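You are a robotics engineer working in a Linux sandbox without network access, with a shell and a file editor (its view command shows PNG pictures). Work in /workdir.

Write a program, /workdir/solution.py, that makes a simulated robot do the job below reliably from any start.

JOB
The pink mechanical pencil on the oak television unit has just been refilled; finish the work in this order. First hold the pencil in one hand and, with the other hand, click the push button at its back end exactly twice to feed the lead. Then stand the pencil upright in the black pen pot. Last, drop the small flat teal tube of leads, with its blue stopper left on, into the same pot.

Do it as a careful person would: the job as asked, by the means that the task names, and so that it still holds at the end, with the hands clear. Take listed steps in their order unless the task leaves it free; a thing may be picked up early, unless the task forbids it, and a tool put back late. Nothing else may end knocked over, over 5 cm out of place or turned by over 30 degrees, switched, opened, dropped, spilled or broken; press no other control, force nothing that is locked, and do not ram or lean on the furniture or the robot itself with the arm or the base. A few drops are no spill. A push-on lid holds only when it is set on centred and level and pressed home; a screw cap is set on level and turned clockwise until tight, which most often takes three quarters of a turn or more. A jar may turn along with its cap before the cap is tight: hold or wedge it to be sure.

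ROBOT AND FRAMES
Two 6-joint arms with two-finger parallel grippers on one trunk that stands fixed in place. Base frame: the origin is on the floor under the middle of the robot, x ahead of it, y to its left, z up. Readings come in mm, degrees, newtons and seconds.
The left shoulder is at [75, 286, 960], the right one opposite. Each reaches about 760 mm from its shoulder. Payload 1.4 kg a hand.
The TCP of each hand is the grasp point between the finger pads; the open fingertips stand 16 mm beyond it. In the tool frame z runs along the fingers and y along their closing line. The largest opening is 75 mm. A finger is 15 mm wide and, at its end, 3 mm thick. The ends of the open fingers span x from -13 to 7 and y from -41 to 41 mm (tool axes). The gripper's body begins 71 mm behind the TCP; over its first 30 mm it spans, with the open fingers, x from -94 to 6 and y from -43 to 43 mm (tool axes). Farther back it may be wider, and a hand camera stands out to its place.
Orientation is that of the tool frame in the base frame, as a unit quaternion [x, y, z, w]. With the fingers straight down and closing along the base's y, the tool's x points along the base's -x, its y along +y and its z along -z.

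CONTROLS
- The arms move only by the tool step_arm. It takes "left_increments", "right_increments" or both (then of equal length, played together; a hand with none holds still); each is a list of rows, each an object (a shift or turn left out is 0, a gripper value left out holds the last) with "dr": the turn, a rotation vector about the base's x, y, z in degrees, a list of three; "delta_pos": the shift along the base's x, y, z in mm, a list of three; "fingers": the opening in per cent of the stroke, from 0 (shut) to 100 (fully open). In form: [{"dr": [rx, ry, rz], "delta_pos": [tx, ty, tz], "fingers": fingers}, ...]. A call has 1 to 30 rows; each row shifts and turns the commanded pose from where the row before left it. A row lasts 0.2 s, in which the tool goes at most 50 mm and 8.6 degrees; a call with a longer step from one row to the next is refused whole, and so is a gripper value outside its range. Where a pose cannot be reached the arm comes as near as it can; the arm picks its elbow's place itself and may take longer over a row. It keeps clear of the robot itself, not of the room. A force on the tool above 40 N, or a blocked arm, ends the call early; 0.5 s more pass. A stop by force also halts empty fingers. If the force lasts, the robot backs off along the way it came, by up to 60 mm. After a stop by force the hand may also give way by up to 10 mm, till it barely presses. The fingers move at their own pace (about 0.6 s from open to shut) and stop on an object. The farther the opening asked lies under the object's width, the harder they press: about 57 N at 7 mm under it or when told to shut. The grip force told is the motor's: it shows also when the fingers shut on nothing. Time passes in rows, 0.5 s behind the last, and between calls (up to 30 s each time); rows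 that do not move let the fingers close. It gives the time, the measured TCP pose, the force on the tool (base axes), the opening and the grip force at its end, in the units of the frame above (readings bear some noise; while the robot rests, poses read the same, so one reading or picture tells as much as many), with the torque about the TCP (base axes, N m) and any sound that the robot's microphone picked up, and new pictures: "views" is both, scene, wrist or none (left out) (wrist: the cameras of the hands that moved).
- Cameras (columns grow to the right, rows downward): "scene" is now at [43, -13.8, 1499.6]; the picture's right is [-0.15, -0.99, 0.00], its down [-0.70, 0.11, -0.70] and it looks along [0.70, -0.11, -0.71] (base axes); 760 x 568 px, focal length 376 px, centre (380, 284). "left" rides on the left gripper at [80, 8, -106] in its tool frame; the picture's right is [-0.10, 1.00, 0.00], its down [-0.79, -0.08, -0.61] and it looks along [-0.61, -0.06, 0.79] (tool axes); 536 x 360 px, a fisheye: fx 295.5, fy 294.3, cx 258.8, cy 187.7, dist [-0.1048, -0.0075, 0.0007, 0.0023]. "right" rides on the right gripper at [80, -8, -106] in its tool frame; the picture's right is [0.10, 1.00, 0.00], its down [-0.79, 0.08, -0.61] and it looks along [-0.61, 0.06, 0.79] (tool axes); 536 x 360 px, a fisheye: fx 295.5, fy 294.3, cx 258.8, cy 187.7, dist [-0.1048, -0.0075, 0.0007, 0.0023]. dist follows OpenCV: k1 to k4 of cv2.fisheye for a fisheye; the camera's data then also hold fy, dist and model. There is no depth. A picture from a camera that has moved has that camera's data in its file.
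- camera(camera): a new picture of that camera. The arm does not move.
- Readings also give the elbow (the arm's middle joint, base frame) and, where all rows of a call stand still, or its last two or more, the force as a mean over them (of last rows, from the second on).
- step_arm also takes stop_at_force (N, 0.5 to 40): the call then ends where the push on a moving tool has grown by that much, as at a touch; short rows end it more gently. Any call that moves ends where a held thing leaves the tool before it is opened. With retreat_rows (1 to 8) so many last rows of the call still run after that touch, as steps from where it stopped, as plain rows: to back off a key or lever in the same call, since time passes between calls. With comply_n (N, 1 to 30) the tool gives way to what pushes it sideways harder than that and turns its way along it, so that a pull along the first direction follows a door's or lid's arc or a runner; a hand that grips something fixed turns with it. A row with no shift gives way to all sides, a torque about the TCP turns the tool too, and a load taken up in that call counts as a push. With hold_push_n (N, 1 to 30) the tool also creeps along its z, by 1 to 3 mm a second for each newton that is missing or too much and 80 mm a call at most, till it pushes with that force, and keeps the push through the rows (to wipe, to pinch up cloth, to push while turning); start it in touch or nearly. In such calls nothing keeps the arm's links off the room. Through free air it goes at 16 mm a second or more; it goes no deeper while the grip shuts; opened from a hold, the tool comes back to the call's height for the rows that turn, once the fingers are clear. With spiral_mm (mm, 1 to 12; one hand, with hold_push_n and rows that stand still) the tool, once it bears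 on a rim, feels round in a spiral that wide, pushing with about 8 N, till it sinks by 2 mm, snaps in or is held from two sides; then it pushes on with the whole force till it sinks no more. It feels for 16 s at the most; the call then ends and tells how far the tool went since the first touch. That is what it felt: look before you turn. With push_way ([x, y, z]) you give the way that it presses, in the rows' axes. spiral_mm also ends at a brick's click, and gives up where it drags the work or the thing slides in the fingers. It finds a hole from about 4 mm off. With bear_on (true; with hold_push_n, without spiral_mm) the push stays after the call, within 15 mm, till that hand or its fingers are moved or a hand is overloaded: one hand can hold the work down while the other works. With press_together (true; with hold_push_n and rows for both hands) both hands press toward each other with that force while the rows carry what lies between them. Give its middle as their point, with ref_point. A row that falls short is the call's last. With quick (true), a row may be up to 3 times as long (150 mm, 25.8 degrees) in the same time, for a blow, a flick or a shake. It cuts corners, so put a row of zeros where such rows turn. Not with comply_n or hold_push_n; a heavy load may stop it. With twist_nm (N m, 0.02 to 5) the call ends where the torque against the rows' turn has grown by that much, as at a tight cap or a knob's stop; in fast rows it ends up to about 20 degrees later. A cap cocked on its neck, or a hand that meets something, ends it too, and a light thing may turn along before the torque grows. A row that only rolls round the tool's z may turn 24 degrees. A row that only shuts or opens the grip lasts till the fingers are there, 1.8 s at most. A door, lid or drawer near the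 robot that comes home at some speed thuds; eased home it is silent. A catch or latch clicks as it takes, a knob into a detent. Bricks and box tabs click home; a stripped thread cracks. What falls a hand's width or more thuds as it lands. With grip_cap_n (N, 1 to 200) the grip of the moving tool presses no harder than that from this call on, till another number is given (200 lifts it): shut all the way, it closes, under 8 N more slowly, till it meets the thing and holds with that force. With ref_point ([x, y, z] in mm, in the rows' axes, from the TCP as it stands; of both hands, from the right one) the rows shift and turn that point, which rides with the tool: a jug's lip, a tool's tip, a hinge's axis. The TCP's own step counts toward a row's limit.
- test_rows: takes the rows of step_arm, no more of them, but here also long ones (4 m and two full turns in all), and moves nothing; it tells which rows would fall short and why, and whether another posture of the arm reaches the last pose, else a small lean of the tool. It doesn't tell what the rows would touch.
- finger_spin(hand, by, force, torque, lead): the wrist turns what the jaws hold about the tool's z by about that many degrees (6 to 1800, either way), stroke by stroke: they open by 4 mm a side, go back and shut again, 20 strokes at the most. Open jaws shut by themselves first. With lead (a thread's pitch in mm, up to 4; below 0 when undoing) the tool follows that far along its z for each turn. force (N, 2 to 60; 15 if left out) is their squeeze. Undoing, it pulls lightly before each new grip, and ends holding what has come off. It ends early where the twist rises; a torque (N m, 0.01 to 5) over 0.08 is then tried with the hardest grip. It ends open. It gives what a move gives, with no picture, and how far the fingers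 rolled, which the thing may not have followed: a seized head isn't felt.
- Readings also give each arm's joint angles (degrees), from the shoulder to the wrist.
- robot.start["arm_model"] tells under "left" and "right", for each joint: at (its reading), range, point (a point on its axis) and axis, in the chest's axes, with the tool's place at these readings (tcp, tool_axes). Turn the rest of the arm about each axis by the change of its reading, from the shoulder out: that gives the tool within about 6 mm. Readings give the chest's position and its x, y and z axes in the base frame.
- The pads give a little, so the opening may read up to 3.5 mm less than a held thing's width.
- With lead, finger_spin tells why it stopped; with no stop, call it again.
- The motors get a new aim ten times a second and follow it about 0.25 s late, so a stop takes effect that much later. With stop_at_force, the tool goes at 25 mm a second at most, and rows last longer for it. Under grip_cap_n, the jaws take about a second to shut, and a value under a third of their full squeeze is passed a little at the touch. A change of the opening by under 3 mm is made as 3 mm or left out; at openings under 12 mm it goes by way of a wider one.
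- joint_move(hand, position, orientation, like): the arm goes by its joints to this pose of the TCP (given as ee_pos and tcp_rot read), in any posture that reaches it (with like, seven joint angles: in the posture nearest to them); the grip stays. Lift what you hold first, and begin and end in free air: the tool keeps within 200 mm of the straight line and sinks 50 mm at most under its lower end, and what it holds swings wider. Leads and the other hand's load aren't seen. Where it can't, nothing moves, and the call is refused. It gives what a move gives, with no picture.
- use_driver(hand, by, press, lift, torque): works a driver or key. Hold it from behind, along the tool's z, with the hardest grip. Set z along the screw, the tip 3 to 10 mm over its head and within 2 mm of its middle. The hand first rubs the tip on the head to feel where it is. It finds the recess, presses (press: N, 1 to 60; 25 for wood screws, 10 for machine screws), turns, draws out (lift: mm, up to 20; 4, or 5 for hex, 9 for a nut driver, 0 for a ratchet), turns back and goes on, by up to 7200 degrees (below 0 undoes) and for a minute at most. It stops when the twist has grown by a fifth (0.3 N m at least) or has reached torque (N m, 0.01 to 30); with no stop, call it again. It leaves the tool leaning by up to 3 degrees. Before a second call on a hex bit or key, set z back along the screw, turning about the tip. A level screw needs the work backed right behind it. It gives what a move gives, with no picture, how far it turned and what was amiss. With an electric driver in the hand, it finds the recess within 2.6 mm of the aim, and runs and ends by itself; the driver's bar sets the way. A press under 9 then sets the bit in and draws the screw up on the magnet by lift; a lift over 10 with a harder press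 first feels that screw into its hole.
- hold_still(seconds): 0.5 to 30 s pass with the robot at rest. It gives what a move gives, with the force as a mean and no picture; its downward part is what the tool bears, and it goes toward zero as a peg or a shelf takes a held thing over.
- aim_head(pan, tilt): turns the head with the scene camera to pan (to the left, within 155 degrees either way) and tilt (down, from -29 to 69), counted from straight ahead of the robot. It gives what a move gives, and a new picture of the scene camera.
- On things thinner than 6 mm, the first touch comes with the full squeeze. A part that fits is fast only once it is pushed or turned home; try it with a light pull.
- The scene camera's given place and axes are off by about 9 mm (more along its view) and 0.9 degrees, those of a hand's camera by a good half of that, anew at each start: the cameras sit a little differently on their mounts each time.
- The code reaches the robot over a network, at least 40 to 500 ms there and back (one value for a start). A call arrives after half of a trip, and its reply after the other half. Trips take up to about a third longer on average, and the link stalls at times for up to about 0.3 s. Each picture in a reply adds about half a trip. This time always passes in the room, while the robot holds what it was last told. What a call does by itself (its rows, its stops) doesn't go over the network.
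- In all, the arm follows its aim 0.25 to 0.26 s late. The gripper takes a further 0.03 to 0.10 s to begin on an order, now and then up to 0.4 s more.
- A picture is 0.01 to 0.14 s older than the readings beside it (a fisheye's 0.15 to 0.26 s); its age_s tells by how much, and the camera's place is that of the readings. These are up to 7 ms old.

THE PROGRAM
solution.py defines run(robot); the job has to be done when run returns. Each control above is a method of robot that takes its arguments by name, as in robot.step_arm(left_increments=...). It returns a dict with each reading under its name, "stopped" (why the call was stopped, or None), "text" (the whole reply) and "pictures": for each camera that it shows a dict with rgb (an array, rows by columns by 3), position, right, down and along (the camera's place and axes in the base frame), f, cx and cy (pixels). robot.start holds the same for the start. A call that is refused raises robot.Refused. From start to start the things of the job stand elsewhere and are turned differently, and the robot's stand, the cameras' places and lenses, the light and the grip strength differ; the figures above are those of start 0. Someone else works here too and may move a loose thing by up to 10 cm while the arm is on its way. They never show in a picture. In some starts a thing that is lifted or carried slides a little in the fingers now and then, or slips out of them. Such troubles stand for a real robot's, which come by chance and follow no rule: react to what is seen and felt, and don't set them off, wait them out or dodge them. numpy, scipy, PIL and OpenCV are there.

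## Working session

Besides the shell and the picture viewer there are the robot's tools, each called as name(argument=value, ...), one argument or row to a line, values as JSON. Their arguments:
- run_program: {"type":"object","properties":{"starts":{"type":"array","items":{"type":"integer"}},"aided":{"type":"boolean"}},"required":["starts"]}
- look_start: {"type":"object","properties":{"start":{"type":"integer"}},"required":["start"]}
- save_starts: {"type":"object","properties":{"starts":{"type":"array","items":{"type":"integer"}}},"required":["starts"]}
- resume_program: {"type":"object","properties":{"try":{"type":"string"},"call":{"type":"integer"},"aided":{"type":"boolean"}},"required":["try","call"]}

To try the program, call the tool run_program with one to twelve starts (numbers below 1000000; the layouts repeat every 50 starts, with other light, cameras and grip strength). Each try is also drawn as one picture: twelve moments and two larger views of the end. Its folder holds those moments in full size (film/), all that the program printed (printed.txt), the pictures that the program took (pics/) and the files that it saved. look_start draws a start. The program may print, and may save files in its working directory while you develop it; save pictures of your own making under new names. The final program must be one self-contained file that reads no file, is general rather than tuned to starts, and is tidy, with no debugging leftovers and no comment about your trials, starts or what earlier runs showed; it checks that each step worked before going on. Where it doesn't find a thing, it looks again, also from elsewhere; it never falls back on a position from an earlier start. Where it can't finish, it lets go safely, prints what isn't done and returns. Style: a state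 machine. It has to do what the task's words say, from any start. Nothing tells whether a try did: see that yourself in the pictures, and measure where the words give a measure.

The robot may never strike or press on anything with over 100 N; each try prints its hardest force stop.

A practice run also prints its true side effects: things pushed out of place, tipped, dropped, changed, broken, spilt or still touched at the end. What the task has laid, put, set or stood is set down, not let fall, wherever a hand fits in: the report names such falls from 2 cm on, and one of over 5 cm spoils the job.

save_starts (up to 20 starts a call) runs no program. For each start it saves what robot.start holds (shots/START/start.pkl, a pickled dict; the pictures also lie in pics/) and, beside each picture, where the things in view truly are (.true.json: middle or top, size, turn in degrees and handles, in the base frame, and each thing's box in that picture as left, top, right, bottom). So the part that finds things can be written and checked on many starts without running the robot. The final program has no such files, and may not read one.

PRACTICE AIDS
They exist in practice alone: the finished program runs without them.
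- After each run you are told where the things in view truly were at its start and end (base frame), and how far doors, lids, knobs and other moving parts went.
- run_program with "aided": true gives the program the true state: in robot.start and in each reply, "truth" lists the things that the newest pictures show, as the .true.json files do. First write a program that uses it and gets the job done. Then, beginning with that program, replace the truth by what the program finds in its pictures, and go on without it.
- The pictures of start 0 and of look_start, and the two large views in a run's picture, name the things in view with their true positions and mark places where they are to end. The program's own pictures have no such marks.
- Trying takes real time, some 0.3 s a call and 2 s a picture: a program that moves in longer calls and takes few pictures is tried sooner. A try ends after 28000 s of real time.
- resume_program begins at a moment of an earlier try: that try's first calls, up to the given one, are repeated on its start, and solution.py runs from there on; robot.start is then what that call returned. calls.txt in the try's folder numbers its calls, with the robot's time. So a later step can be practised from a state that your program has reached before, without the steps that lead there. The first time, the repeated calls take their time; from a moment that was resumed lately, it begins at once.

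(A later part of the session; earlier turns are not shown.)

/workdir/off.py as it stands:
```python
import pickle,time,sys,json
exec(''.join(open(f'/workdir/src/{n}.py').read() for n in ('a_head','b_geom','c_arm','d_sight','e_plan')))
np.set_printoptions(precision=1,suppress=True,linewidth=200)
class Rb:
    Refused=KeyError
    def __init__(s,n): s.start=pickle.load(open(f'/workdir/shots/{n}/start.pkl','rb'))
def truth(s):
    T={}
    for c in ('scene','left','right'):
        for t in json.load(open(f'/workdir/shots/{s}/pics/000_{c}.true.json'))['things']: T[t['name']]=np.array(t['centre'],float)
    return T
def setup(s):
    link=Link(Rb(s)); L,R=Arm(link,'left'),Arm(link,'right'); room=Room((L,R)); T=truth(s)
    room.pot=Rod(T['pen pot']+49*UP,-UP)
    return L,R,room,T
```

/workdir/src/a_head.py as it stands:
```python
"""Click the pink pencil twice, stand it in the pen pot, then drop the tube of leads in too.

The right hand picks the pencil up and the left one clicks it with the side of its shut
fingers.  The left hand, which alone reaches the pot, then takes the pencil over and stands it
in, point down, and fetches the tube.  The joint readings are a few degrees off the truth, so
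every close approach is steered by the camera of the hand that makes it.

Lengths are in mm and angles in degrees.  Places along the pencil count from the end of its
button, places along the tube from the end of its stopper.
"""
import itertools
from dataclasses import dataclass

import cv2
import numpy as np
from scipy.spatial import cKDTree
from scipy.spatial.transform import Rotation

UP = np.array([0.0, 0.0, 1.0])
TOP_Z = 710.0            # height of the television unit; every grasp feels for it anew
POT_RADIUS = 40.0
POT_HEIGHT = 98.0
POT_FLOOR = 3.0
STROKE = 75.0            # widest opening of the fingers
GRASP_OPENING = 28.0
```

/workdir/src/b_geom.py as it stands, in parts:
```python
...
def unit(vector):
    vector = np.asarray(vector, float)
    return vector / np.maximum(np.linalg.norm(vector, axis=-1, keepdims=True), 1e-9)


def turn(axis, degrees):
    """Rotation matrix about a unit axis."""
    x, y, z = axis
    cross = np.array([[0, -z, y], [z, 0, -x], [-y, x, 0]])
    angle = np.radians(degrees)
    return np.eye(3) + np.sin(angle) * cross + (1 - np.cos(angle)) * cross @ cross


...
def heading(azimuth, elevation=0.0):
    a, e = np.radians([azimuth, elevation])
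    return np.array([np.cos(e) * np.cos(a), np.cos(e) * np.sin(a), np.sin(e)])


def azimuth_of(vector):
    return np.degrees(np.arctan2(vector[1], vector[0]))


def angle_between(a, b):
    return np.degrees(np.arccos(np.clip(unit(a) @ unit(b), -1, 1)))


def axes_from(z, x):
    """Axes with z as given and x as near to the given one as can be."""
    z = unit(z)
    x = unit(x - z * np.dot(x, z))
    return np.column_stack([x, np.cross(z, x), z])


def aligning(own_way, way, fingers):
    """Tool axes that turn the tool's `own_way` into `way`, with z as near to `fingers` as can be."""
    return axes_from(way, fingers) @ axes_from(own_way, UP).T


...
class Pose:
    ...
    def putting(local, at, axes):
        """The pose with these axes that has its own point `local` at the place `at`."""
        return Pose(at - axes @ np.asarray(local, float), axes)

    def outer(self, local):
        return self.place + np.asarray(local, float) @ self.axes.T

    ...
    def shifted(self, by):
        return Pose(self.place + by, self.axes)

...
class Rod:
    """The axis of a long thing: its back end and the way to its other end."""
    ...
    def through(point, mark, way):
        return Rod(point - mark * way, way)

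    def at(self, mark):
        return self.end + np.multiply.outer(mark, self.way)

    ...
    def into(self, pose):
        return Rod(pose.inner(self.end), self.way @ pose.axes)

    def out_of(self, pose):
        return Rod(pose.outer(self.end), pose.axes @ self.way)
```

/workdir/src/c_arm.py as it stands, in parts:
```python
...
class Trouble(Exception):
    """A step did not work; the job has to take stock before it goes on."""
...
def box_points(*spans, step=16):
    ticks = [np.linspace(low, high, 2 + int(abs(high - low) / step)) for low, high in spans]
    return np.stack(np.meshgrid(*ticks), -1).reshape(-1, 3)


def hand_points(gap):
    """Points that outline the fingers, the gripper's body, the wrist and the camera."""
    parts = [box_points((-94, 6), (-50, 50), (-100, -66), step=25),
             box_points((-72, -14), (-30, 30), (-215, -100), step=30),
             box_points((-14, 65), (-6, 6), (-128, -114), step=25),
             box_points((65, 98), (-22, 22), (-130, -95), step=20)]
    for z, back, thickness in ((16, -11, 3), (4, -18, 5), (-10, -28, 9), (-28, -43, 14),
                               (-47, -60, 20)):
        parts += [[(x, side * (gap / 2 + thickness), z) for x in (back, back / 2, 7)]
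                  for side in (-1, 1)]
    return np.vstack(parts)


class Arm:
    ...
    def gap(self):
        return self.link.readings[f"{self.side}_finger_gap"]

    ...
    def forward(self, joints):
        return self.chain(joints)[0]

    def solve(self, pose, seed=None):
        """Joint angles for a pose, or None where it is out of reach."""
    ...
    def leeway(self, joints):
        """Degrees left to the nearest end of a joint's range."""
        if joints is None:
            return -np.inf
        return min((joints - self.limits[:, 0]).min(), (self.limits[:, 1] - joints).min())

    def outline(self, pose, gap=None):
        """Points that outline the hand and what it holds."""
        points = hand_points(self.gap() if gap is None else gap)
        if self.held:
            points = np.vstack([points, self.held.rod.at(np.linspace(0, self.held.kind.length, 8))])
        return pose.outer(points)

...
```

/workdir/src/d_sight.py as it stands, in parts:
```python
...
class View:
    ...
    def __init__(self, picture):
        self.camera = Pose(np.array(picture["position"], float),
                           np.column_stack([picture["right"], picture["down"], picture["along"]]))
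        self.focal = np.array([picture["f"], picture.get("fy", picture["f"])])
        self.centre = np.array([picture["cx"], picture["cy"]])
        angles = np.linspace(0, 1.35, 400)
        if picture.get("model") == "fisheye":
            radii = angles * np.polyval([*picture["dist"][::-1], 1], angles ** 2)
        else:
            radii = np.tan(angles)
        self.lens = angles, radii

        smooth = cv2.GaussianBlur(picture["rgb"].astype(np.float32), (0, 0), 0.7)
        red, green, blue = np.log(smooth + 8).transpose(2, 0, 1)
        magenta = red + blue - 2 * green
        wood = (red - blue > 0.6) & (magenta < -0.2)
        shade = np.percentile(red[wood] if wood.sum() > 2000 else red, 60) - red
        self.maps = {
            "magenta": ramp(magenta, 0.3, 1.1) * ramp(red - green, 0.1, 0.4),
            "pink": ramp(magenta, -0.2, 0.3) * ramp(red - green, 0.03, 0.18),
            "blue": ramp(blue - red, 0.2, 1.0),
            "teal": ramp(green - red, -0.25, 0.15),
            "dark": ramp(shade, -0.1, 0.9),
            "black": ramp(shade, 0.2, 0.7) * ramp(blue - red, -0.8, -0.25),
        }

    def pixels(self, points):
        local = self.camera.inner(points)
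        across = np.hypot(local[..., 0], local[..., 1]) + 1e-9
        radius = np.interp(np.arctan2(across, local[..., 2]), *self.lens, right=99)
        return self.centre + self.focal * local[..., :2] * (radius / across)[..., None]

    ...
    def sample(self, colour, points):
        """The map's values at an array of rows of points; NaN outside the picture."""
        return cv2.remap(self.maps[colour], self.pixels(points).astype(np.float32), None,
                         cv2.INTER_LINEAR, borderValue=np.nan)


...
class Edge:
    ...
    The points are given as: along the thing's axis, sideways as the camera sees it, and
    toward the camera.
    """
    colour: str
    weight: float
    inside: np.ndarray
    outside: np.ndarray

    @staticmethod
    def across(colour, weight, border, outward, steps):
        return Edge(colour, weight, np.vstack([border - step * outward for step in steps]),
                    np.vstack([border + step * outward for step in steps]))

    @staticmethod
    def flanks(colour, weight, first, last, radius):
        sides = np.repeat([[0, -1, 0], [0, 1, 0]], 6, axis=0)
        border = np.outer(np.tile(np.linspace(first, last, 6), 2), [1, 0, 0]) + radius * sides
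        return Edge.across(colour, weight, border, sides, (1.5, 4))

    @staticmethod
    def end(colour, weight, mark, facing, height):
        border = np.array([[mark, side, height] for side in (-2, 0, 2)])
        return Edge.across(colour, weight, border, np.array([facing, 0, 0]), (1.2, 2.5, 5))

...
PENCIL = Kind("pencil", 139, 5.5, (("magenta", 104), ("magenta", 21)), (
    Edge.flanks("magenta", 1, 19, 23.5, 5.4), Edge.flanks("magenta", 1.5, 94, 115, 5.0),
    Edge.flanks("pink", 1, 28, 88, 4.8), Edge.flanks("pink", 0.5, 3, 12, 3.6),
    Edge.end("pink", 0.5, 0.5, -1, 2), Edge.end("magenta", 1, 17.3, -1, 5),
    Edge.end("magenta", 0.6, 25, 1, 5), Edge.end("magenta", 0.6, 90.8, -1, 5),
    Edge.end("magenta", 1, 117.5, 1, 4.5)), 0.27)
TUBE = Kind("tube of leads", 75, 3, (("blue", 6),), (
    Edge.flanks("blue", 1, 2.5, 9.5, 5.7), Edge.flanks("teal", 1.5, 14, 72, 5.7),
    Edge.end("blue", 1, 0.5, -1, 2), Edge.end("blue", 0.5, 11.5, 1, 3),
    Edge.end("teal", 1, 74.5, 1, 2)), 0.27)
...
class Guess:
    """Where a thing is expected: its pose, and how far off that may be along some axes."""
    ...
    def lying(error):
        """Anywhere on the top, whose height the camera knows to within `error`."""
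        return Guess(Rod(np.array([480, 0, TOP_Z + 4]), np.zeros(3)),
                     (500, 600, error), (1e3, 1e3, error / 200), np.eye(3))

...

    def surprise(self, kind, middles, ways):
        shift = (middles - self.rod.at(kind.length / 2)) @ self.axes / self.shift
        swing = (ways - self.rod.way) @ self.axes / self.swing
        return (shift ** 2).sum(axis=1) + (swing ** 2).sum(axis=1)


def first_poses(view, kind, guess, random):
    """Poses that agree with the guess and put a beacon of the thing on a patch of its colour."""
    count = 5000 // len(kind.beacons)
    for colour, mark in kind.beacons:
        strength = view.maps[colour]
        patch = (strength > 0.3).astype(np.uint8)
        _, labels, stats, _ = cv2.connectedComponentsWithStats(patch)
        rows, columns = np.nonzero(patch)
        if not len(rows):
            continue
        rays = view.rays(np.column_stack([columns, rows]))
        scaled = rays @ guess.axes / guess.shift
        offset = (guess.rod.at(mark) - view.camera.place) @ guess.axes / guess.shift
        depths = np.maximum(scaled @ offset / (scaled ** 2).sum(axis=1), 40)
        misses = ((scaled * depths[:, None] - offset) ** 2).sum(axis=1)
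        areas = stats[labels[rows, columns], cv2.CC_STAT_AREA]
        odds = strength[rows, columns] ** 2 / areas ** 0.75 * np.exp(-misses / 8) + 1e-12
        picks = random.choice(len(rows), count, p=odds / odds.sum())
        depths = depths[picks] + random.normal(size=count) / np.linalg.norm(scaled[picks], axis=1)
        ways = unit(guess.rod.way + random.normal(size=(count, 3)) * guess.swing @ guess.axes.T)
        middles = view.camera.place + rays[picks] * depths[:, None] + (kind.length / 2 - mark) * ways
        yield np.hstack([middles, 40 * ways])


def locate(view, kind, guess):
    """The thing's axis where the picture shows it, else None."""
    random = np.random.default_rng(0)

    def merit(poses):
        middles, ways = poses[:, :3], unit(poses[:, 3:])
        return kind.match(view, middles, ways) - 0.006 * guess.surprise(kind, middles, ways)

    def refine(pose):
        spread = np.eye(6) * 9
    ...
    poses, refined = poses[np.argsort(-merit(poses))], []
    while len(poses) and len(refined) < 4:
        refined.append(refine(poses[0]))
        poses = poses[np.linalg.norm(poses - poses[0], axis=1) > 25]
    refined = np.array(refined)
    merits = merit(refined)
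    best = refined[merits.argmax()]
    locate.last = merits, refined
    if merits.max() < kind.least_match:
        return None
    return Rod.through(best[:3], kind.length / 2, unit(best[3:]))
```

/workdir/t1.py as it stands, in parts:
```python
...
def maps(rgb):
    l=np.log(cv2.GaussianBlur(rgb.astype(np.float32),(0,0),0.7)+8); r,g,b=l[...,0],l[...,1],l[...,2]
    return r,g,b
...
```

```bash
cd /workdir && cat > src/e_plan.py <<'E'


# ---------------------------------------------------------------------------------- planning

def slant(degrees):
    """The way in the tool frame that leans from its x toward its z by this angle."""
    return heading(0, degrees)


def raised(joints, degrees):
    """The same posture with the shoulder drawn back, which lifts the hand."""
    return joints - [0, degrees, 0, 0, 0, 0]


@dataclass
class Held:
    kind: Kind
    rod: Rod                # in the tool frame


@dataclass
class Grasp:
    """A way to take a thing off the top, with the hand turned and leaning by these angles."""
    kind: Kind
    mark: float             # where along the thing the fingers shut
    facing: int             # 1 with the hand's camera toward the thing's far end, else -1
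    yaw: float
    tilt: float
    roll: float

    def pose(self, rod):
        way = heading(azimuth_of(self.facing * rod.way) + self.yaw)
        axes = aligning(slant(self.tilt), way, turn(way, self.roll) @ -UP)
        pose = Pose.putting([-2, 0, 13], rod.at(self.mark), axes)
        lowest = pose.outer(hand_points(GRASP_OPENING))[:, 2].min()
        return pose.shifted(UP * (rod.at(self.mark)[2] - self.kind.radius - lowest))

    def awkwardness(self):
        best_tilt = 0 if self.kind is PENCIL else 10
        return (self.yaw / 18) ** 2 + ((self.tilt - best_tilt) / 16) ** 2 + (self.roll / 6) ** 2


def grasps(kind, just_to_move=False):
    if kind is PENCIL:
        holds, tilts = [(72, -1)] + just_to_move * [(72, 1)], (-20, -10, 0, 10, 20)
    else:
        holds, tilts = [(25, 1), (57, -1)], (-10, 0, 10, 20, 28)
    options = itertools.product(holds, (0, -12, 12, -24, 24), tilts, (0, -5, 5, -10, 10))
    return [Grasp(kind, *hold, *angles) for hold, *angles in options]


@dataclass
class Entry:
    """A way to bring a held thing into the pot: one of its marks comes to a place in the pot."""
    mark: float
    offset: np.ndarray      # from the middle of the pot's rim
    way: np.ndarray
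    fingers: np.ndarray

    def pose(self, held, pot):
        return Pose.putting(held.rod.at(self.mark), pot.end + self.offset,
                            aligning(held.rod.way, self.way, self.fingers))

    def poised(self, held, pot, height):
        """The same, but with the thing's lowest end this high over the middle of the rim."""
        pose = self.pose(held, pot)
        ends = held.rod.out_of(pose).at(np.array([0, held.kind.length]))
        return pose.shifted(pot.end + height * UP - ends[ends[:, 2].argmin()])


class Room:
    """What is known of the things on the unit, and plans that keep clear of them."""

    def __init__(self, arms):
        self.arms = arms
        self.pot = None         # its axis, from the middle of its rim down
        self.lying = {}         # the axes of the things that lie on the top
        self.potted = {}        # the axes of the things in the pot, None where not made out

    def pencil_clearance(self, points):
        """Distance from the potted pencil, or from wherever it may lean if that is unknown."""
        if PENCIL not in self.potted:
            return np.inf
        if self.potted[PENCIL] is None:
            tops = [self.pot.end + 50 * heading(azimuth) + 25 * UP for azimuth in range(0, 360, 20)]
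        else:
            tops = self.potted[PENCIL].at(np.arange(0, 60, 10))
        return cKDTree(tops).query(points)[0].min() - PENCIL.radius

    def pot_clearance(self, points, hollow=False):
        off_wall = np.linalg.norm(points[:, :2] - self.pot.end[:2], axis=1) - POT_RADIUS
        height = np.maximum(points[:, 2] - self.pot.end[2], 0)
        from_pot = np.hypot(off_wall if hollow else np.maximum(off_wall, 0), height).min()
        return min(from_pot, max(self.pencil_clearance(points), 0) + 8)

    def route(self, arm, goal):
        """Postures by way of which the arm gets to the goal with room to spare."""
        other = next(each for each in self.arms if each is not arm)
        other_hand, start = cKDTree(other.outline(other.pose())), arm.joints()

        def clearance(joints):
            points = arm.outline(arm.forward(joints))
            return min(points[:, 2].min() - TOP_Z, other_hand.query(points)[0].min(),
                       self.pot_clearance(points) if self.pot else np.inf)

        def spare(stops):
            way = [a + share * (b - a) for a, b in zip([start, *stops], stops)
                   for share in np.linspace(0, 1, 17)]
            return min(clearance(joints) - min(45, at_start + np.abs(joints - start).max(),
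                                               at_goal + np.abs(joints - goal).max())
                       for joints in way)

        at_start, at_goal = clearance(start) - 4, clearance(goal) - 4
        routes = [[goal]]
        for lift in (10, 20, 30):
            up, over = raised(start, lift), raised(goal, lift)
            routes += [[over, goal], [up, goal], [up, over, goal]]
        routes = [stops for stops in routes if all(arm.leeway(stop) > 3 for stop in stops[:-1])]
        return next((stops for stops in routes if spare(stops) >= 0), None) or max(routes, key=spare)

    def overlook(self, arm, pose):
        """The posture from which the hand's camera sees all of what it will grasp in this pose."""
        joints = arm.solve(pose.shifted(15 * UP + 20 * pose.axes[:, 0]))
        return None if joints is None else raised(joints, 7)

    def find_grasp(self, arm, rod, options):
        """The least awkward of the grasps that the arm can make clear of the pot, if any."""
        ranked = []
        for grasp in options:
            room = self.pot_clearance(grasp.pose(rod).outer(hand_points(GRASP_OPENING)))
            if room > 10:
                ranked.append((grasp.awkwardness() + (max(32 - room, 0) / 8) ** 2, room, grasp))
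        for _, room, grasp in sorted(ranked, key=lambda entry: entry[0]):
            if arm.leeway(arm.solve(grasp.pose(rod).shifted(25 * UP))) < 10:
                continue
            overlook = self.overlook(arm, grasp.pose(rod))
            if arm.leeway(overlook) > 6 and self.pot_clearance(
                    arm.forward(overlook).outer(hand_points(GRASP_OPENING))) > min(room, 25):
                return grasp
        return None

    def pot_bearing(self, arm):
        return azimuth_of(self.pot.end - arm.pivots[0])

    def pot_lookout(self, arm):
        """The posture from which the hand's camera has all of the pot in view."""
        sight = slant(108)
        for distance, pitch in itertools.product((300, 340, 380, 420), (55, 48, 62)):
            axes = axes_from(heading(self.pot_bearing(arm), -pitch), -UP)
            pose = Pose.putting(CAMERA + distance * sight, self.pot.at(POT_HEIGHT / 2), axes)
            joints = arm.solve(pose)
            if arm.leeway(joints) > 10:
                return joints
        raise Trouble("the pot is out of reach")

    def find_entry(self, arm, ranked, least_room):
        for _, entry in sorted(ranked, key=lambda option: option[0]):
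            pose = entry.pose(arm.held, self.pot)
            hand = pose.outer(hand_points(RELEASE_OPENING))
            if self.pot_clearance(hand, hollow=True) < least_room or hand[:, 2].min() < TOP_Z + 25:
                continue
            if all(arm.leeway(arm.solve(each)) > 10
                   for each in (entry.poised(arm.held, self.pot, 25), pose)):
                return entry
        raise Trouble(f"the hand finds no way to bring the {arm.held.kind.name} into the pot")

    def pencil_entry(self, arm):
        """Point just over the pot's floor, leaning almost on the rim, away from the tube."""
        bearing = self.pot_bearing(arm)
        tube = self.lying.get(TUBE)
        away = heading(azimuth_of(self.pot.end - tube.at(35)) if tube else bearing)
        ranked = []
        for lean, side, swerve in itertools.product((10, 17, 24), range(0, 360, 30),
                                                    (0, -20, 20, -40, 40)):
            toward, depth = heading(bearing + side), POT_HEIGHT - POT_FLOOR - 5
            offset = (22 - depth * np.tan(np.radians(lean))) * toward - depth * UP
            entry = Entry(PENCIL.length, offset, -heading(bearing + side, 90 - lean),
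                          heading(bearing + swerve))
            ranked.append(((lean / 12) ** 2 + (swerve / 30) ** 2
                           + (angle_between(toward, away) / 70) ** 2, entry))
        return self.find_entry(arm, ranked, 7)

    def tube_entry(self, arm):
        """Free end inside the rim, as deep as the pencil and the rim leave the fingers room."""
        bearing, rod = self.pot_bearing(arm), arm.held.rod
        facing = np.sign(rod.way[0])
        tilt = np.degrees(np.arcsin(facing * rod.way[2]))
        ranked = []
        for pitch, swerve, height, ahead, aside in itertools.product(
                (42, 34, 26, 18), (0, -20, 20, -40, 40), (5, 15, 25), (0, -9, 9), (0, -12, 12)):
            fingers = heading(bearing + swerve)
            offset = ahead * fingers + aside * np.cross(UP, fingers) + height * UP
            way = facing * heading(bearing + swerve, tilt - pitch - 90)
            entry = Entry(TUBE.length / 2, offset, way, fingers)
            room = self.pencil_clearance(entry.pose(arm.held, self.pot).outer(
                np.vstack([hand_points(RELEASE_OPENING), rod.at(np.linspace(0, TUBE.length, 6))])))
            ranked.append((((pitch - 42) / 16) ** 2 + (swerve / 30) ** 2 + height / 12
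                           + (ahead ** 2 + aside ** 2) / 150 + (max(25 - room, 0) / 7) ** 2, entry))
        return self.find_entry(arm, ranked, 10)

    def free_places(self, view, kind):
        """Ways for a thing to lie on bare wood between the arms, well away from the pot."""
        band = box_points((-20, kind.length + 20), (-40, 40), (0, 0), step=10)
        for x, y, yaw in itertools.product((420, 380, 460), (0, -50, 50), range(0, 360, 30)):
            rod = Rod.through(np.array([x, y, TOP_Z + kind.radius]), kind.length / 2, heading(yaw))
            points = Pose(rod.end, turn(UP, yaw)).outer(band)
            if view.sample("wood", points[None]).mean() > 0.985 and self.pot_clearance(points) > 40:
                yield rod
E
python3 - <<'E'
s=open('/workdir/src/a_head.py').read()
s=s.replace('GRASP_OPENING = 28.0\n','GRASP_OPENING = 28.0\nRELEASE_OPENING = 22.0\nCAMERA = np.array([80.0, 0.0, -106.0])      # where a hand carries its camera\nCLICKS = 2\n')
open('/workdir/src/a_head.py','w').write(s)
s=open('/workdir/src/c_arm.py').read()
s=s.replace('box_points((-94, 6), (-50, 50), (-100, -66), step=25)','box_points((-94, 6), (-45, 45), (-100, -68), step=25)')
s=s.replace('def hand_points(gap):','@functools.lru_cache(maxsize=None)\ndef hand_points(gap):')
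s=s.replace('''    def outline(self, pose, gap=None):
        """Points that outline the hand and what it holds."""
        points = hand_points(self.gap() if gap is None else gap)
''','''    def outline(self, pose):
        """Points that outline the hand and what it holds."""
        points = hand_points(round(self.gap()))
''')
open('/workdir/src/c_arm.py','w').write(s)
s=open('/workdir/src/a_head.py').read().replace('import itertools\n','import functools\nimport itertools\n')
open('/workdir/src/a_head.py','w').write(s)
s=open('/workdir/src/d_sight.py').read()
s=s.replace('''            "dark": ramp''','''            "wood": wood.astype(np.float32),
            "dark": ramp''')
s=s.replace('''    count = 5000 // len(kind.beacons)
''','''    count = 5000 // len(kind.beacons)

    def scattered(centre, spread):
        return centre + random.normal(size=(count, 3)) * spread @ guess.axes.T

    if max(guess.shift) < 40:
        yield np.hstack([scattered(guess.rod.at(kind.length / 2), guess.shift),
                         40 * unit(scattered(guess.rod.way, guess.swing))])
''')
s=s.replace("ways = unit(guess.rod.way + random.normal(size=(count, 3)) * guess.swing @ guess.axes.T)","ways = unit(scattered(guess.rod.way, guess.swing))")
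s=s.replace('''    def surprise''','''    @staticmethod
    def potted(pot):
        """A pencil that stands in the pot."""
        return Guess(Rod(pot.end + 38 * UP, -UP), (18, 18, 6), (0.35, 0.35, 0.2), np.eye(3))

    def surprise''')
s=s.replace('''def locate(view, kind, guess):
    """The thing's axis where the picture shows it, else None."""''','''def locate(view, kind, guess, leniency=1.0):
    """The thing's axis where the picture shows it, else None; lenient for a half hidden thing."""''')
s=s.replace("merits.max() < kind.least_match","merits.max() * leniency < kind.least_match")
s+='''

def patch_in_pot(view, kind, pot):
    """The area, in mm squared, of the thing's own colour that shows within the pot's outline."""
    ring = np.array([(POT_RADIUS + 4) * heading(azimuth) for azimuth in range(0, 360, 20)])
    outline = view.pixels(np.vstack([pot.end + ring, pot.at(POT_HEIGHT) + ring]))
    strength = view.maps[kind.beacons[0][0]]
    inside = np.zeros(strength.shape, np.uint8)
    cv2.fillConvexPoly(inside, cv2.convexHull(outline.astype(np.int32)), 1)
    pixel = np.linalg.norm(pot.at(POT_HEIGHT / 2) - view.camera.place) / view.focal[0]
    return (strength[inside > 0] > 0.15).sum() * pixel ** 2
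'''
open('/workdir/src/d_sight.py','w').write(s)
E
cat > t5.py <<'E'
from off import *
for s in range(0,50):
    L,R,room,T=setup(s); t=time.time()
    pen=Rod.through(T['mechanical pencil'],78,heading(90)); tube=Rod.through(T['lead tube'],39.5,heading(90)); room.lying[TUBE]=tube
    L.held=Held(PENCIL,Rod.through(np.array([-3.,0,3]),25,slant(45)))
    e=room.pencil_entry(L); p=e.pose(L.held,room.pot); lo=L.forward(room.pot_lookout(L))
    room.potted[PENCIL]=L.held.rod.out_of(p); L.held=None
    h=room.find_grasp(L,tube,grasps(TUBE))
    f=lambda g:None if g is None else (g.facing,g.yaw,g.tilt,g.roll,round(room.pot_clearance(g.pose(tube).outer(hand_points(28)))))
    out=f"{s} {T['lead tube'][:2]} {T['pen pot'][:2]} lean {angle_between(e.way,-UP):.0f} to {azimuth_of(-e.way):.0f} pitch {90-angle_between(p.axes[:,2],-UP):.0f} look {lo.place[2]:.0f} | {f(h)}"
    if h:
        L.held=Held(TUBE,tube.into(h.pose(tube))); L.held.rod=Rod.through(np.array([-2.,0,13]),h.mark,h.facing*slant(h.tilt))
        e=room.tube_entry(L); p=e.pose(L.held,room.pot)
        out+=f" | pitch {90-angle_between(p.axes[:,2],-UP):.0f} off {e.offset} az {azimuth_of(e.fingers)-room.pot_bearing(L):.0f} clr {room.pencil_clearance(L.outline(p)):.0f}"
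    print(out,round(time.time()-t,1))
E
OMP_NUM_THREADS=1 python3 t5.py
```

```text
0 [500.  14.] [614. 230.] lean 10 to 23 pitch 53 look 899 | (-1, -12, 10, 0, 71) | pitch 26 off [-8.8 -2.   5. ] az 20 clr 22 0.2
1 [450.  64.] [584. 273.] lean 10 to 27 pitch 53 look 899 | (1, 0, 10, 0, 145) | pitch 26 off [-8.6 -2.6  5. ] az 20 clr 22 0.2
2 [500.  64.] [576. 231.] lean 10 to 22 pitch 53 look 899 | (1, 0, 0, 0, 59) | pitch 18 off [-8.8 -1.9  5. ] az 20 clr 21 0.2
3 [500.  64.] [602. 270.] lean 10 to 27 pitch 53 look 899 | (1, 0, 0, 0, 105) | pitch 18 off [-8.6 -2.6  5. ] az 20 clr 21 0.2
4 [550. 114.] [682. 286.] lean 10 to 119 pitch 37 look 899 | (-1, 0, 10, 0, 58) | pitch 42 off [  3.8 -11.4   5. ] az 20 clr 2 0.2
5 [500.  65.] [563. 200.] lean 10 to 19 pitch 53 look 899 | (1, 0, 0, 0, 28) | pitch 18 off [-8.9 -1.4  5. ] az 20 clr 21 0.2
6 [550.  64.] [637. 151.] lean 10 to 106 pitch 37 look 899 | (1, 0, -10, -5, 33) | pitch 42 off [ -7.8 -12.8   5. ] az 20 clr 1 0.4
7 [500.  64.] [594. 281.] lean 10 to 28 pitch 53 look 899 | (1, 0, 0, 0, 111) | pitch 18 off [-8.6 -2.8  5. ] az 20 clr 21 0.2
8 [550.  64.] [639. 108.] lean 10 to 102 pitch 37 look 899 | (1, 12, -10, -5, 23) | pitch 42 off [ -8.7 -12.3   5. ] az 20 clr 1 0.6
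9 [500.  64.] [601. 265.] lean 10 to 26 pitch 53 look 899 | (1, 0, 0, 0, 101) | pitch 18 off [-8.6 -2.5  5. ] az 20 clr 21 0.2
10 [500. 114.] [560. 256.] lean 10 to 25 pitch 53 look 899 | (1, 0, 10, 0, 55) | pitch 26 off [-8.7 -2.3  5. ] az 20 clr 22 0.2
11 [500.  14.] [638. 212.] lean 10 to 111 pitch 37 look 899 | (-1, -12, 10, 0, 69) | pitch 42 off [  2.4 -11.8   5. ] az 20 clr 2 0.2
12 [500. 114.] [604. 278.] lean 10 to 28 pitch 53 look 899 | (1, 0, 10, 0, 93) | pitch 26 off [-8.6 -2.7  5. ] az 20 clr 22 0.2
13 [450. 114.] [513. 303.] lean 10 to 30 pitch 53 look 899 | (1, 0, 10, 0, 95) | pitch 26 off [-8.4 -3.1  5. ] az 20 clr 22 0.2
14 [500.  64.] [595. 171.] lean 10 to 16 pitch 53 look 899 | (1, 0, 0, 0, 38) | pitch 18 off [-8.9 -1.   5. ] az 20 clr 21 0.2
15 [450.  64.] [570. 195.] lean 10 to 18 pitch 53 look 899 | (1, 0, 10, 0, 84) | pitch 26 off [-8.9 -1.3  5. ] az 20 clr 22 0.2
16 [500.  64.] [624. 244.] lean 10 to 24 pitch 53 look 899 | (1, 0, 0, 0, 100) | pitch 18 off [-8.7 -2.2  5. ] az 20 clr 21 0.2
17 [550.  14.] [601. 105.] lean 10 to 10 pitch 53 look 899 | None 0.7
18 [500.  64.] [573. 266.] lean 10 to 26 pitch 53 look 899 | (1, 0, 0, 0, 88) | pitch 18 off [-8.6 -2.5  5. ] az 20 clr 21 0.2
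19 [550. 115.] [645. 209.] lean 10 to 111 pitch 37 look 899 | (1, 0, 0, -5, 46) | pitch 42 off [  2.3 -11.8   5. ] az 20 clr 1 0.2
20 [550. 114.] [682. 339.] lean 10 to 124 pitch 37 look 899 | (-1, 0, 10, 0, 91) | pitch 42 off [  4.8 -11.    5. ] az 20 clr 2 0.2
21 [500.  14.] [619. 160.] lean 10 to 16 pitch 53 look 899 | (-1, -12, 0, 0, 34) | pitch 18 off [-9.  -0.9  5. ] az 20 clr 21 0.2
22 [500. 114.] [657. 284.] lean 10 to 118 pitch 37 look 899 | (1, 0, 10, 0, 134) | pitch 42 off [  3.8 -11.4   5. ] az 20 clr 1 0.2
23 [550.  64.] [651. 250.] lean 10 to 115 pitch 37 look 899 | (-1, 0, 10, 0, 41) | pitch 42 off [  3.1 -11.6   5. ] az 20 clr 2 0.2
24 [500.  64.] [585. 112.] lean 10 to 10 pitch 53 look 899 | (1, 0, 0, -5, 32) | pitch 18 off [-9. -0.  5.] az 20 clr 21 0.2
25 [500.  64.] [578. 215.] lean 10 to 21 pitch 53 look 899 | (1, 0, 0, 0, 48) | pitch 18 off [-8.8 -1.7  5. ] az 20 clr 21 0.2
26 [500.  64.] [625. 171.] lean 10 to 17 pitch 53 look 899 | (1, 0, 0, 0, 67) | pitch 18 off [-8.9 -1.1  5. ] az 20 clr 21 0.2
27 [450. 114.] [493. 247.] lean 10 to 23 pitch 53 look 899 | (1, 0, 10, 0, 43) | pitch 26 off [-8.8 -2.   5. ] az 20 clr 22 0.2
28 [500. 114.] [633. 241.] lean 10 to 24 pitch 53 look 899 | (1, 0, 10, 0, 92) | pitch 26 off [-8.7 -2.2  5. ] az 20 clr 22 0.2
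29 [500.  64.] [558. 205.] lean 10 to 19 pitch 53 look 899 | (1, 0, 0, 0, 29) | pitch 18 off [-8.9 -1.4  5. ] az 20 clr 21 0.2
30 [500. 115.] [528. 231.] lean 10 to 22 pitch 53 look 899 | (1, 0, 10, 0, 32) | pitch 26 off [-8.8 -1.8  5. ] az 20 clr 22 0.2
31 [550.  14.] [619. 155.] lean 10 to 15 pitch 53 look 899 | (-1, -12, -10, 10, 23) | pitch 34 off [-14.2  -4.8   5. ] az -20 clr 4 1.0
32 [450.  64.] [606. 157.] lean 10 to 15 pitch 53 look 899 | (1, 0, 10, 0, 101) | pitch 26 off [-9.  -0.8  5. ] az 20 clr 22 0.2
33 [550.  64.] [659. 100.] lean 10 to 102 pitch 37 look 899 | (-1, 0, 10, 5, 31) | pitch 42 off [  0.3 -12.    5. ] az 20 clr 2 0.3
34 [550.  14.] [685. 235.] lean 10 to 114 pitch 37 look 899 | (-1, -12, 10, 5, 89) | pitch 42 off [  2.9 -11.6   5. ] az 20 clr 2 0.4
35 [500. 114.] [596. 160.] lean 10 to 15 pitch 53 look 899 | (1, 0, 10, 0, 43) | pitch 26 off [-9.  -0.8  5. ] az 20 clr 22 0.2
36 [450.  14.] [512. 204.] lean 10 to 18 pitch 53 look 899 | (1, 0, 0, 0, 73) | pitch 18 off [-8.9 -1.3  5. ] az 20 clr 21 0.2
37 [450. 114.] [477. 275.] lean 10 to 27 pitch 53 look 899 | (1, 0, 10, 0, 64) | pitch 26 off [-8.6 -2.6  5. ] az 20 clr 22 0.2
38 [450.  64.] [547. 177.] lean 10 to 16 pitch 53 look 899 | (1, 0, 10, 0, 58) | pitch 26 off [-9.  -0.9  5. ] az 20 clr 22 0.2
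39 [550. 115.] [619. 314.] lean 10 to 31 pitch 53 look 899 | (-1, 0, 10, 0, 35) | pitch 26 off [-8.4 -3.3  5. ] az 20 clr 22 0.2
40 [550.  64.] [703. 214.] lean 10 to 112 pitch 37 look 899 | (-1, 0, 10, 0, 70) | pitch 34 off [  2.6 -11.7   5. ] az 20 clr -1 0.2
41 [500.  64.] [519. 189.] lean 10 to 106 pitch 37 look 899 | (1, -12, 10, -5, 37) | pitch 42 off [  1.3 -11.9   5. ] az 20 clr 1 0.2
42 [450.  64.] [577. 178.] lean 10 to 17 pitch 53 look 899 | (1, 0, 10, 0, 82) | pitch 26 off [-8.9 -1.1  5. ] az 20 clr 22 0.2
43 [500.  14.] [582. 191.] lean 10 to 18 pitch 53 look 899 | (-1, -12, 0, 0, 41) | pitch 18 off [-8.9 -1.3  5. ] az 20 clr 21 0.2
44 [550. 114.] [592. 266.] lean 10 to 26 pitch 53 look 899 | (1, 0, 0, -5, 36) | pitch 18 off [-8.6 -2.5  5. ] az 20 clr 21 0.2
45 [550.  14.] [675. 215.] lean 10 to 112 pitch 37 look 899 | (-1, -12, 10, 5, 67) | pitch 42 off [  2.5 -11.7   5. ] az 20 clr 2 0.4
46 [500.  64.] [580. 166.] lean 10 to 16 pitch 53 look 899 | (1, 0, 0, -5, 34) | pitch 18 off [-9.  -0.9  5. ] az 20 clr 21 0.2
47 [550.  14.] [640. 236.] lean 10 to 24 pitch 53 look 899 | (-1, -12, 10, 5, 69) | pitch 26 off [-8.7 -2.1  5. ] az 20 clr 22 0.3
48 [500.  64.] [647. 171.] lean 10 to 108 pitch 37 look 899 | (1, 0, 0, 0, 88) | pitch 42 off [  1.6 -11.9   5. ] az 20 clr 1 0.2
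49 [500.  64.] [518. 244.] lean 10 to 113 pitch 37 look 899 | (1, 0, 0, 0, 56) | pitch 42 off [  2.7 -11.7   5. ] az 20 clr 1 0.2
```

```bash
cd /workdir && python3 - <<'E'
s=open('/workdir/src/e_plan.py').read()
s=s.replace('''        lowest = pose.outer(hand_points(GRASP_OPENING))[:, 2].min()
        return pose.shifted(UP * (rod.at(self.mark)[2] - self.kind.radius - lowest))
''','''        lowest = pose.outer(hand_points(self.opening()))[:, 2].min()
        return pose.shifted(UP * (rod.at(self.mark)[2] - self.kind.radius - lowest))

    def opening(self):
        return 28 + 0.45 * abs(self.yaw)
''')
s=s.replace('hand_points(GRASP_OPENING)','hand_points(grasp.opening())')
s=s.replace('itertools.product(holds, (0, -12, 12, -24, 24), tilts, (0, -5, 5, -10, 10))','itertools.product(holds, range(-36, 37, 12), tilts, range(-15, 16, 5))')
s=s.replace('[(25, 1), (57, -1)], (-10, 0, 10, 20, 28)','[(24, 1), (57, -1)], (-20, -10, 0, 10, 20, 28)')
s=s.replace('(5, 15, 25), (0, -9, 9)','(8, 18, 28), (0, -9, 9)')
open('/workdir/src/e_plan.py','w').write(s)
s=open('/workdir/src/a_head.py').read().replace('GRASP_OPENING = 28.0\n','')
open('/workdir/src/a_head.py','w').write(s)
E
cat > t6.py <<'E'
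from off import *
for s in (6,8,17,31,33,34,45):
    L,R,room,T=setup(s); t=time.time()
    tube=Rod.through(T['lead tube'],39.5,heading(90))
    f=lambda g:None if g is None else (g.facing,g.yaw,g.tilt,g.roll,round(room.pot_clearance(g.pose(tube).outer(hand_points(28)))),round(g.awkwardness(),1))
    print(s,T['lead tube'][:2],T['pen pot'][:2],f(room.find_grasp(L,tube,grasps(TUBE))),f(room.find_grasp(R,tube,grasps(TUBE))),round(time.time()-t,1))
L,R,room,T=setup(0); room.pot=Rod(np.array([900.,900,808]),-UP)
for arm,kind in ((R,PENCIL),(L,TUBE)):
  print(kind.name)
  for x in (650,600,550,450,350):
    print(x,end=': ')
    for y in ((50,0,-60,-160,-260) if arm is R else (215,115,15,-40,-85)):
        g=room.find_grasp(arm,Rod.through(np.array([x,y,714.]),kind.length*0.55,heading(90)),grasps(kind))
        print(y,None if g is None else (g.facing,g.yaw,g.tilt,g.roll),end=' | ')
    print()
E
OMP_NUM_THREADS=1 python3 t6.py
```

```text
6 [550.  64.] [637. 151.] (1, 0, -10, -5, 33, 2.3) (1, 12, 20, -10, 75, 3.6) 0.9
8 [550.  64.] [639. 108.] (1, 12, -10, -5, 24, 2.7) (1, 12, 28, -15, 49, 8.0) 1.9
17 [550.  14.] [601. 105.] (1, -36, 10, -10, 29, 6.8) (1, 12, 10, -5, 40, 1.1) 1.1
31 [550.  14.] [619. 155.] (1, 12, -20, -5, 44, 4.7) (1, 12, 10, -5, 75, 1.1) 1.1
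33 [550.  64.] [659. 100.] (-1, 0, 10, 5, 31, 0.7) (1, 12, 20, -10, 59, 3.6) 1.0
34 [550.  14.] [685. 235.] (-1, -12, 10, 5, 89, 1.1) (1, 12, 10, -5, 173, 1.1) 0.5
45 [550.  14.] [675. 215.] (-1, -12, 10, 5, 67, 1.1) (1, 12, 10, -5, 152, 1.1) 0.5
pencil
650: 50 None | 0 None | -60 None | -160 (-1, 0, -20, 15) | -260 (-1, 24, 10, 10) | 
600: 50 None | 0 None | -60 (-1, 0, -20, 10) | -160 (-1, 0, -20, 5) | -260 (-1, 0, 0, 5) | 
550: 50 (-1, 0, -20, 15) | 0 (-1, 0, -20, 5) | -60 (-1, 0, -10, 5) | -160 (-1, 0, 0, 0) | -260 (-1, 0, 0, 0) | 
450: 50 (-1, 0, -10, 0) | 0 (-1, 0, 0, 0) | -60 (-1, 0, 0, 0) | -160 (-1, 0, 0, 0) | -260 (-1, 0, 0, 0) | 
350: 50 (-1, 0, 0, 0) | 0 (-1, 0, 0, 0) | -60 (-1, 0, 0, 0) | -160 (-1, 0, 0, 0) | -260 (-1, 0, 0, 0) | 
tube of leads
650: 215 (-1, 12, 10, 10) | 115 (-1, 0, 20, 15) | 15 None | -40 None | -85 None | 
600: 215 (-1, 12, 10, 0) | 115 (-1, 0, 10, 5) | 15 (-1, 0, 28, 10) | -40 None | -85 None | 
550: 215 (1, 0, 10, 0) | 115 (-1, 0, 10, 0) | 15 (-1, -12, 10, 5) | -40 (-1, -12, 10, 10) | -85 (-1, -12, 20, 15) | 
450: 215 (1, 0, 10, 0) | 115 (1, 0, 10, 0) | 15 (1, 0, 0, 0) | -40 (-1, -12, 20, 0) | -85 (-1, -24, 10, 0) | 
350: 215 (1, 0, 10, 0) | 115 (1, 0, 10, 0) | 15 (1, 0, 10, 0) | -40 (1, 0, 10, 0) | -85 (1, 0, 0, 0) | 
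```

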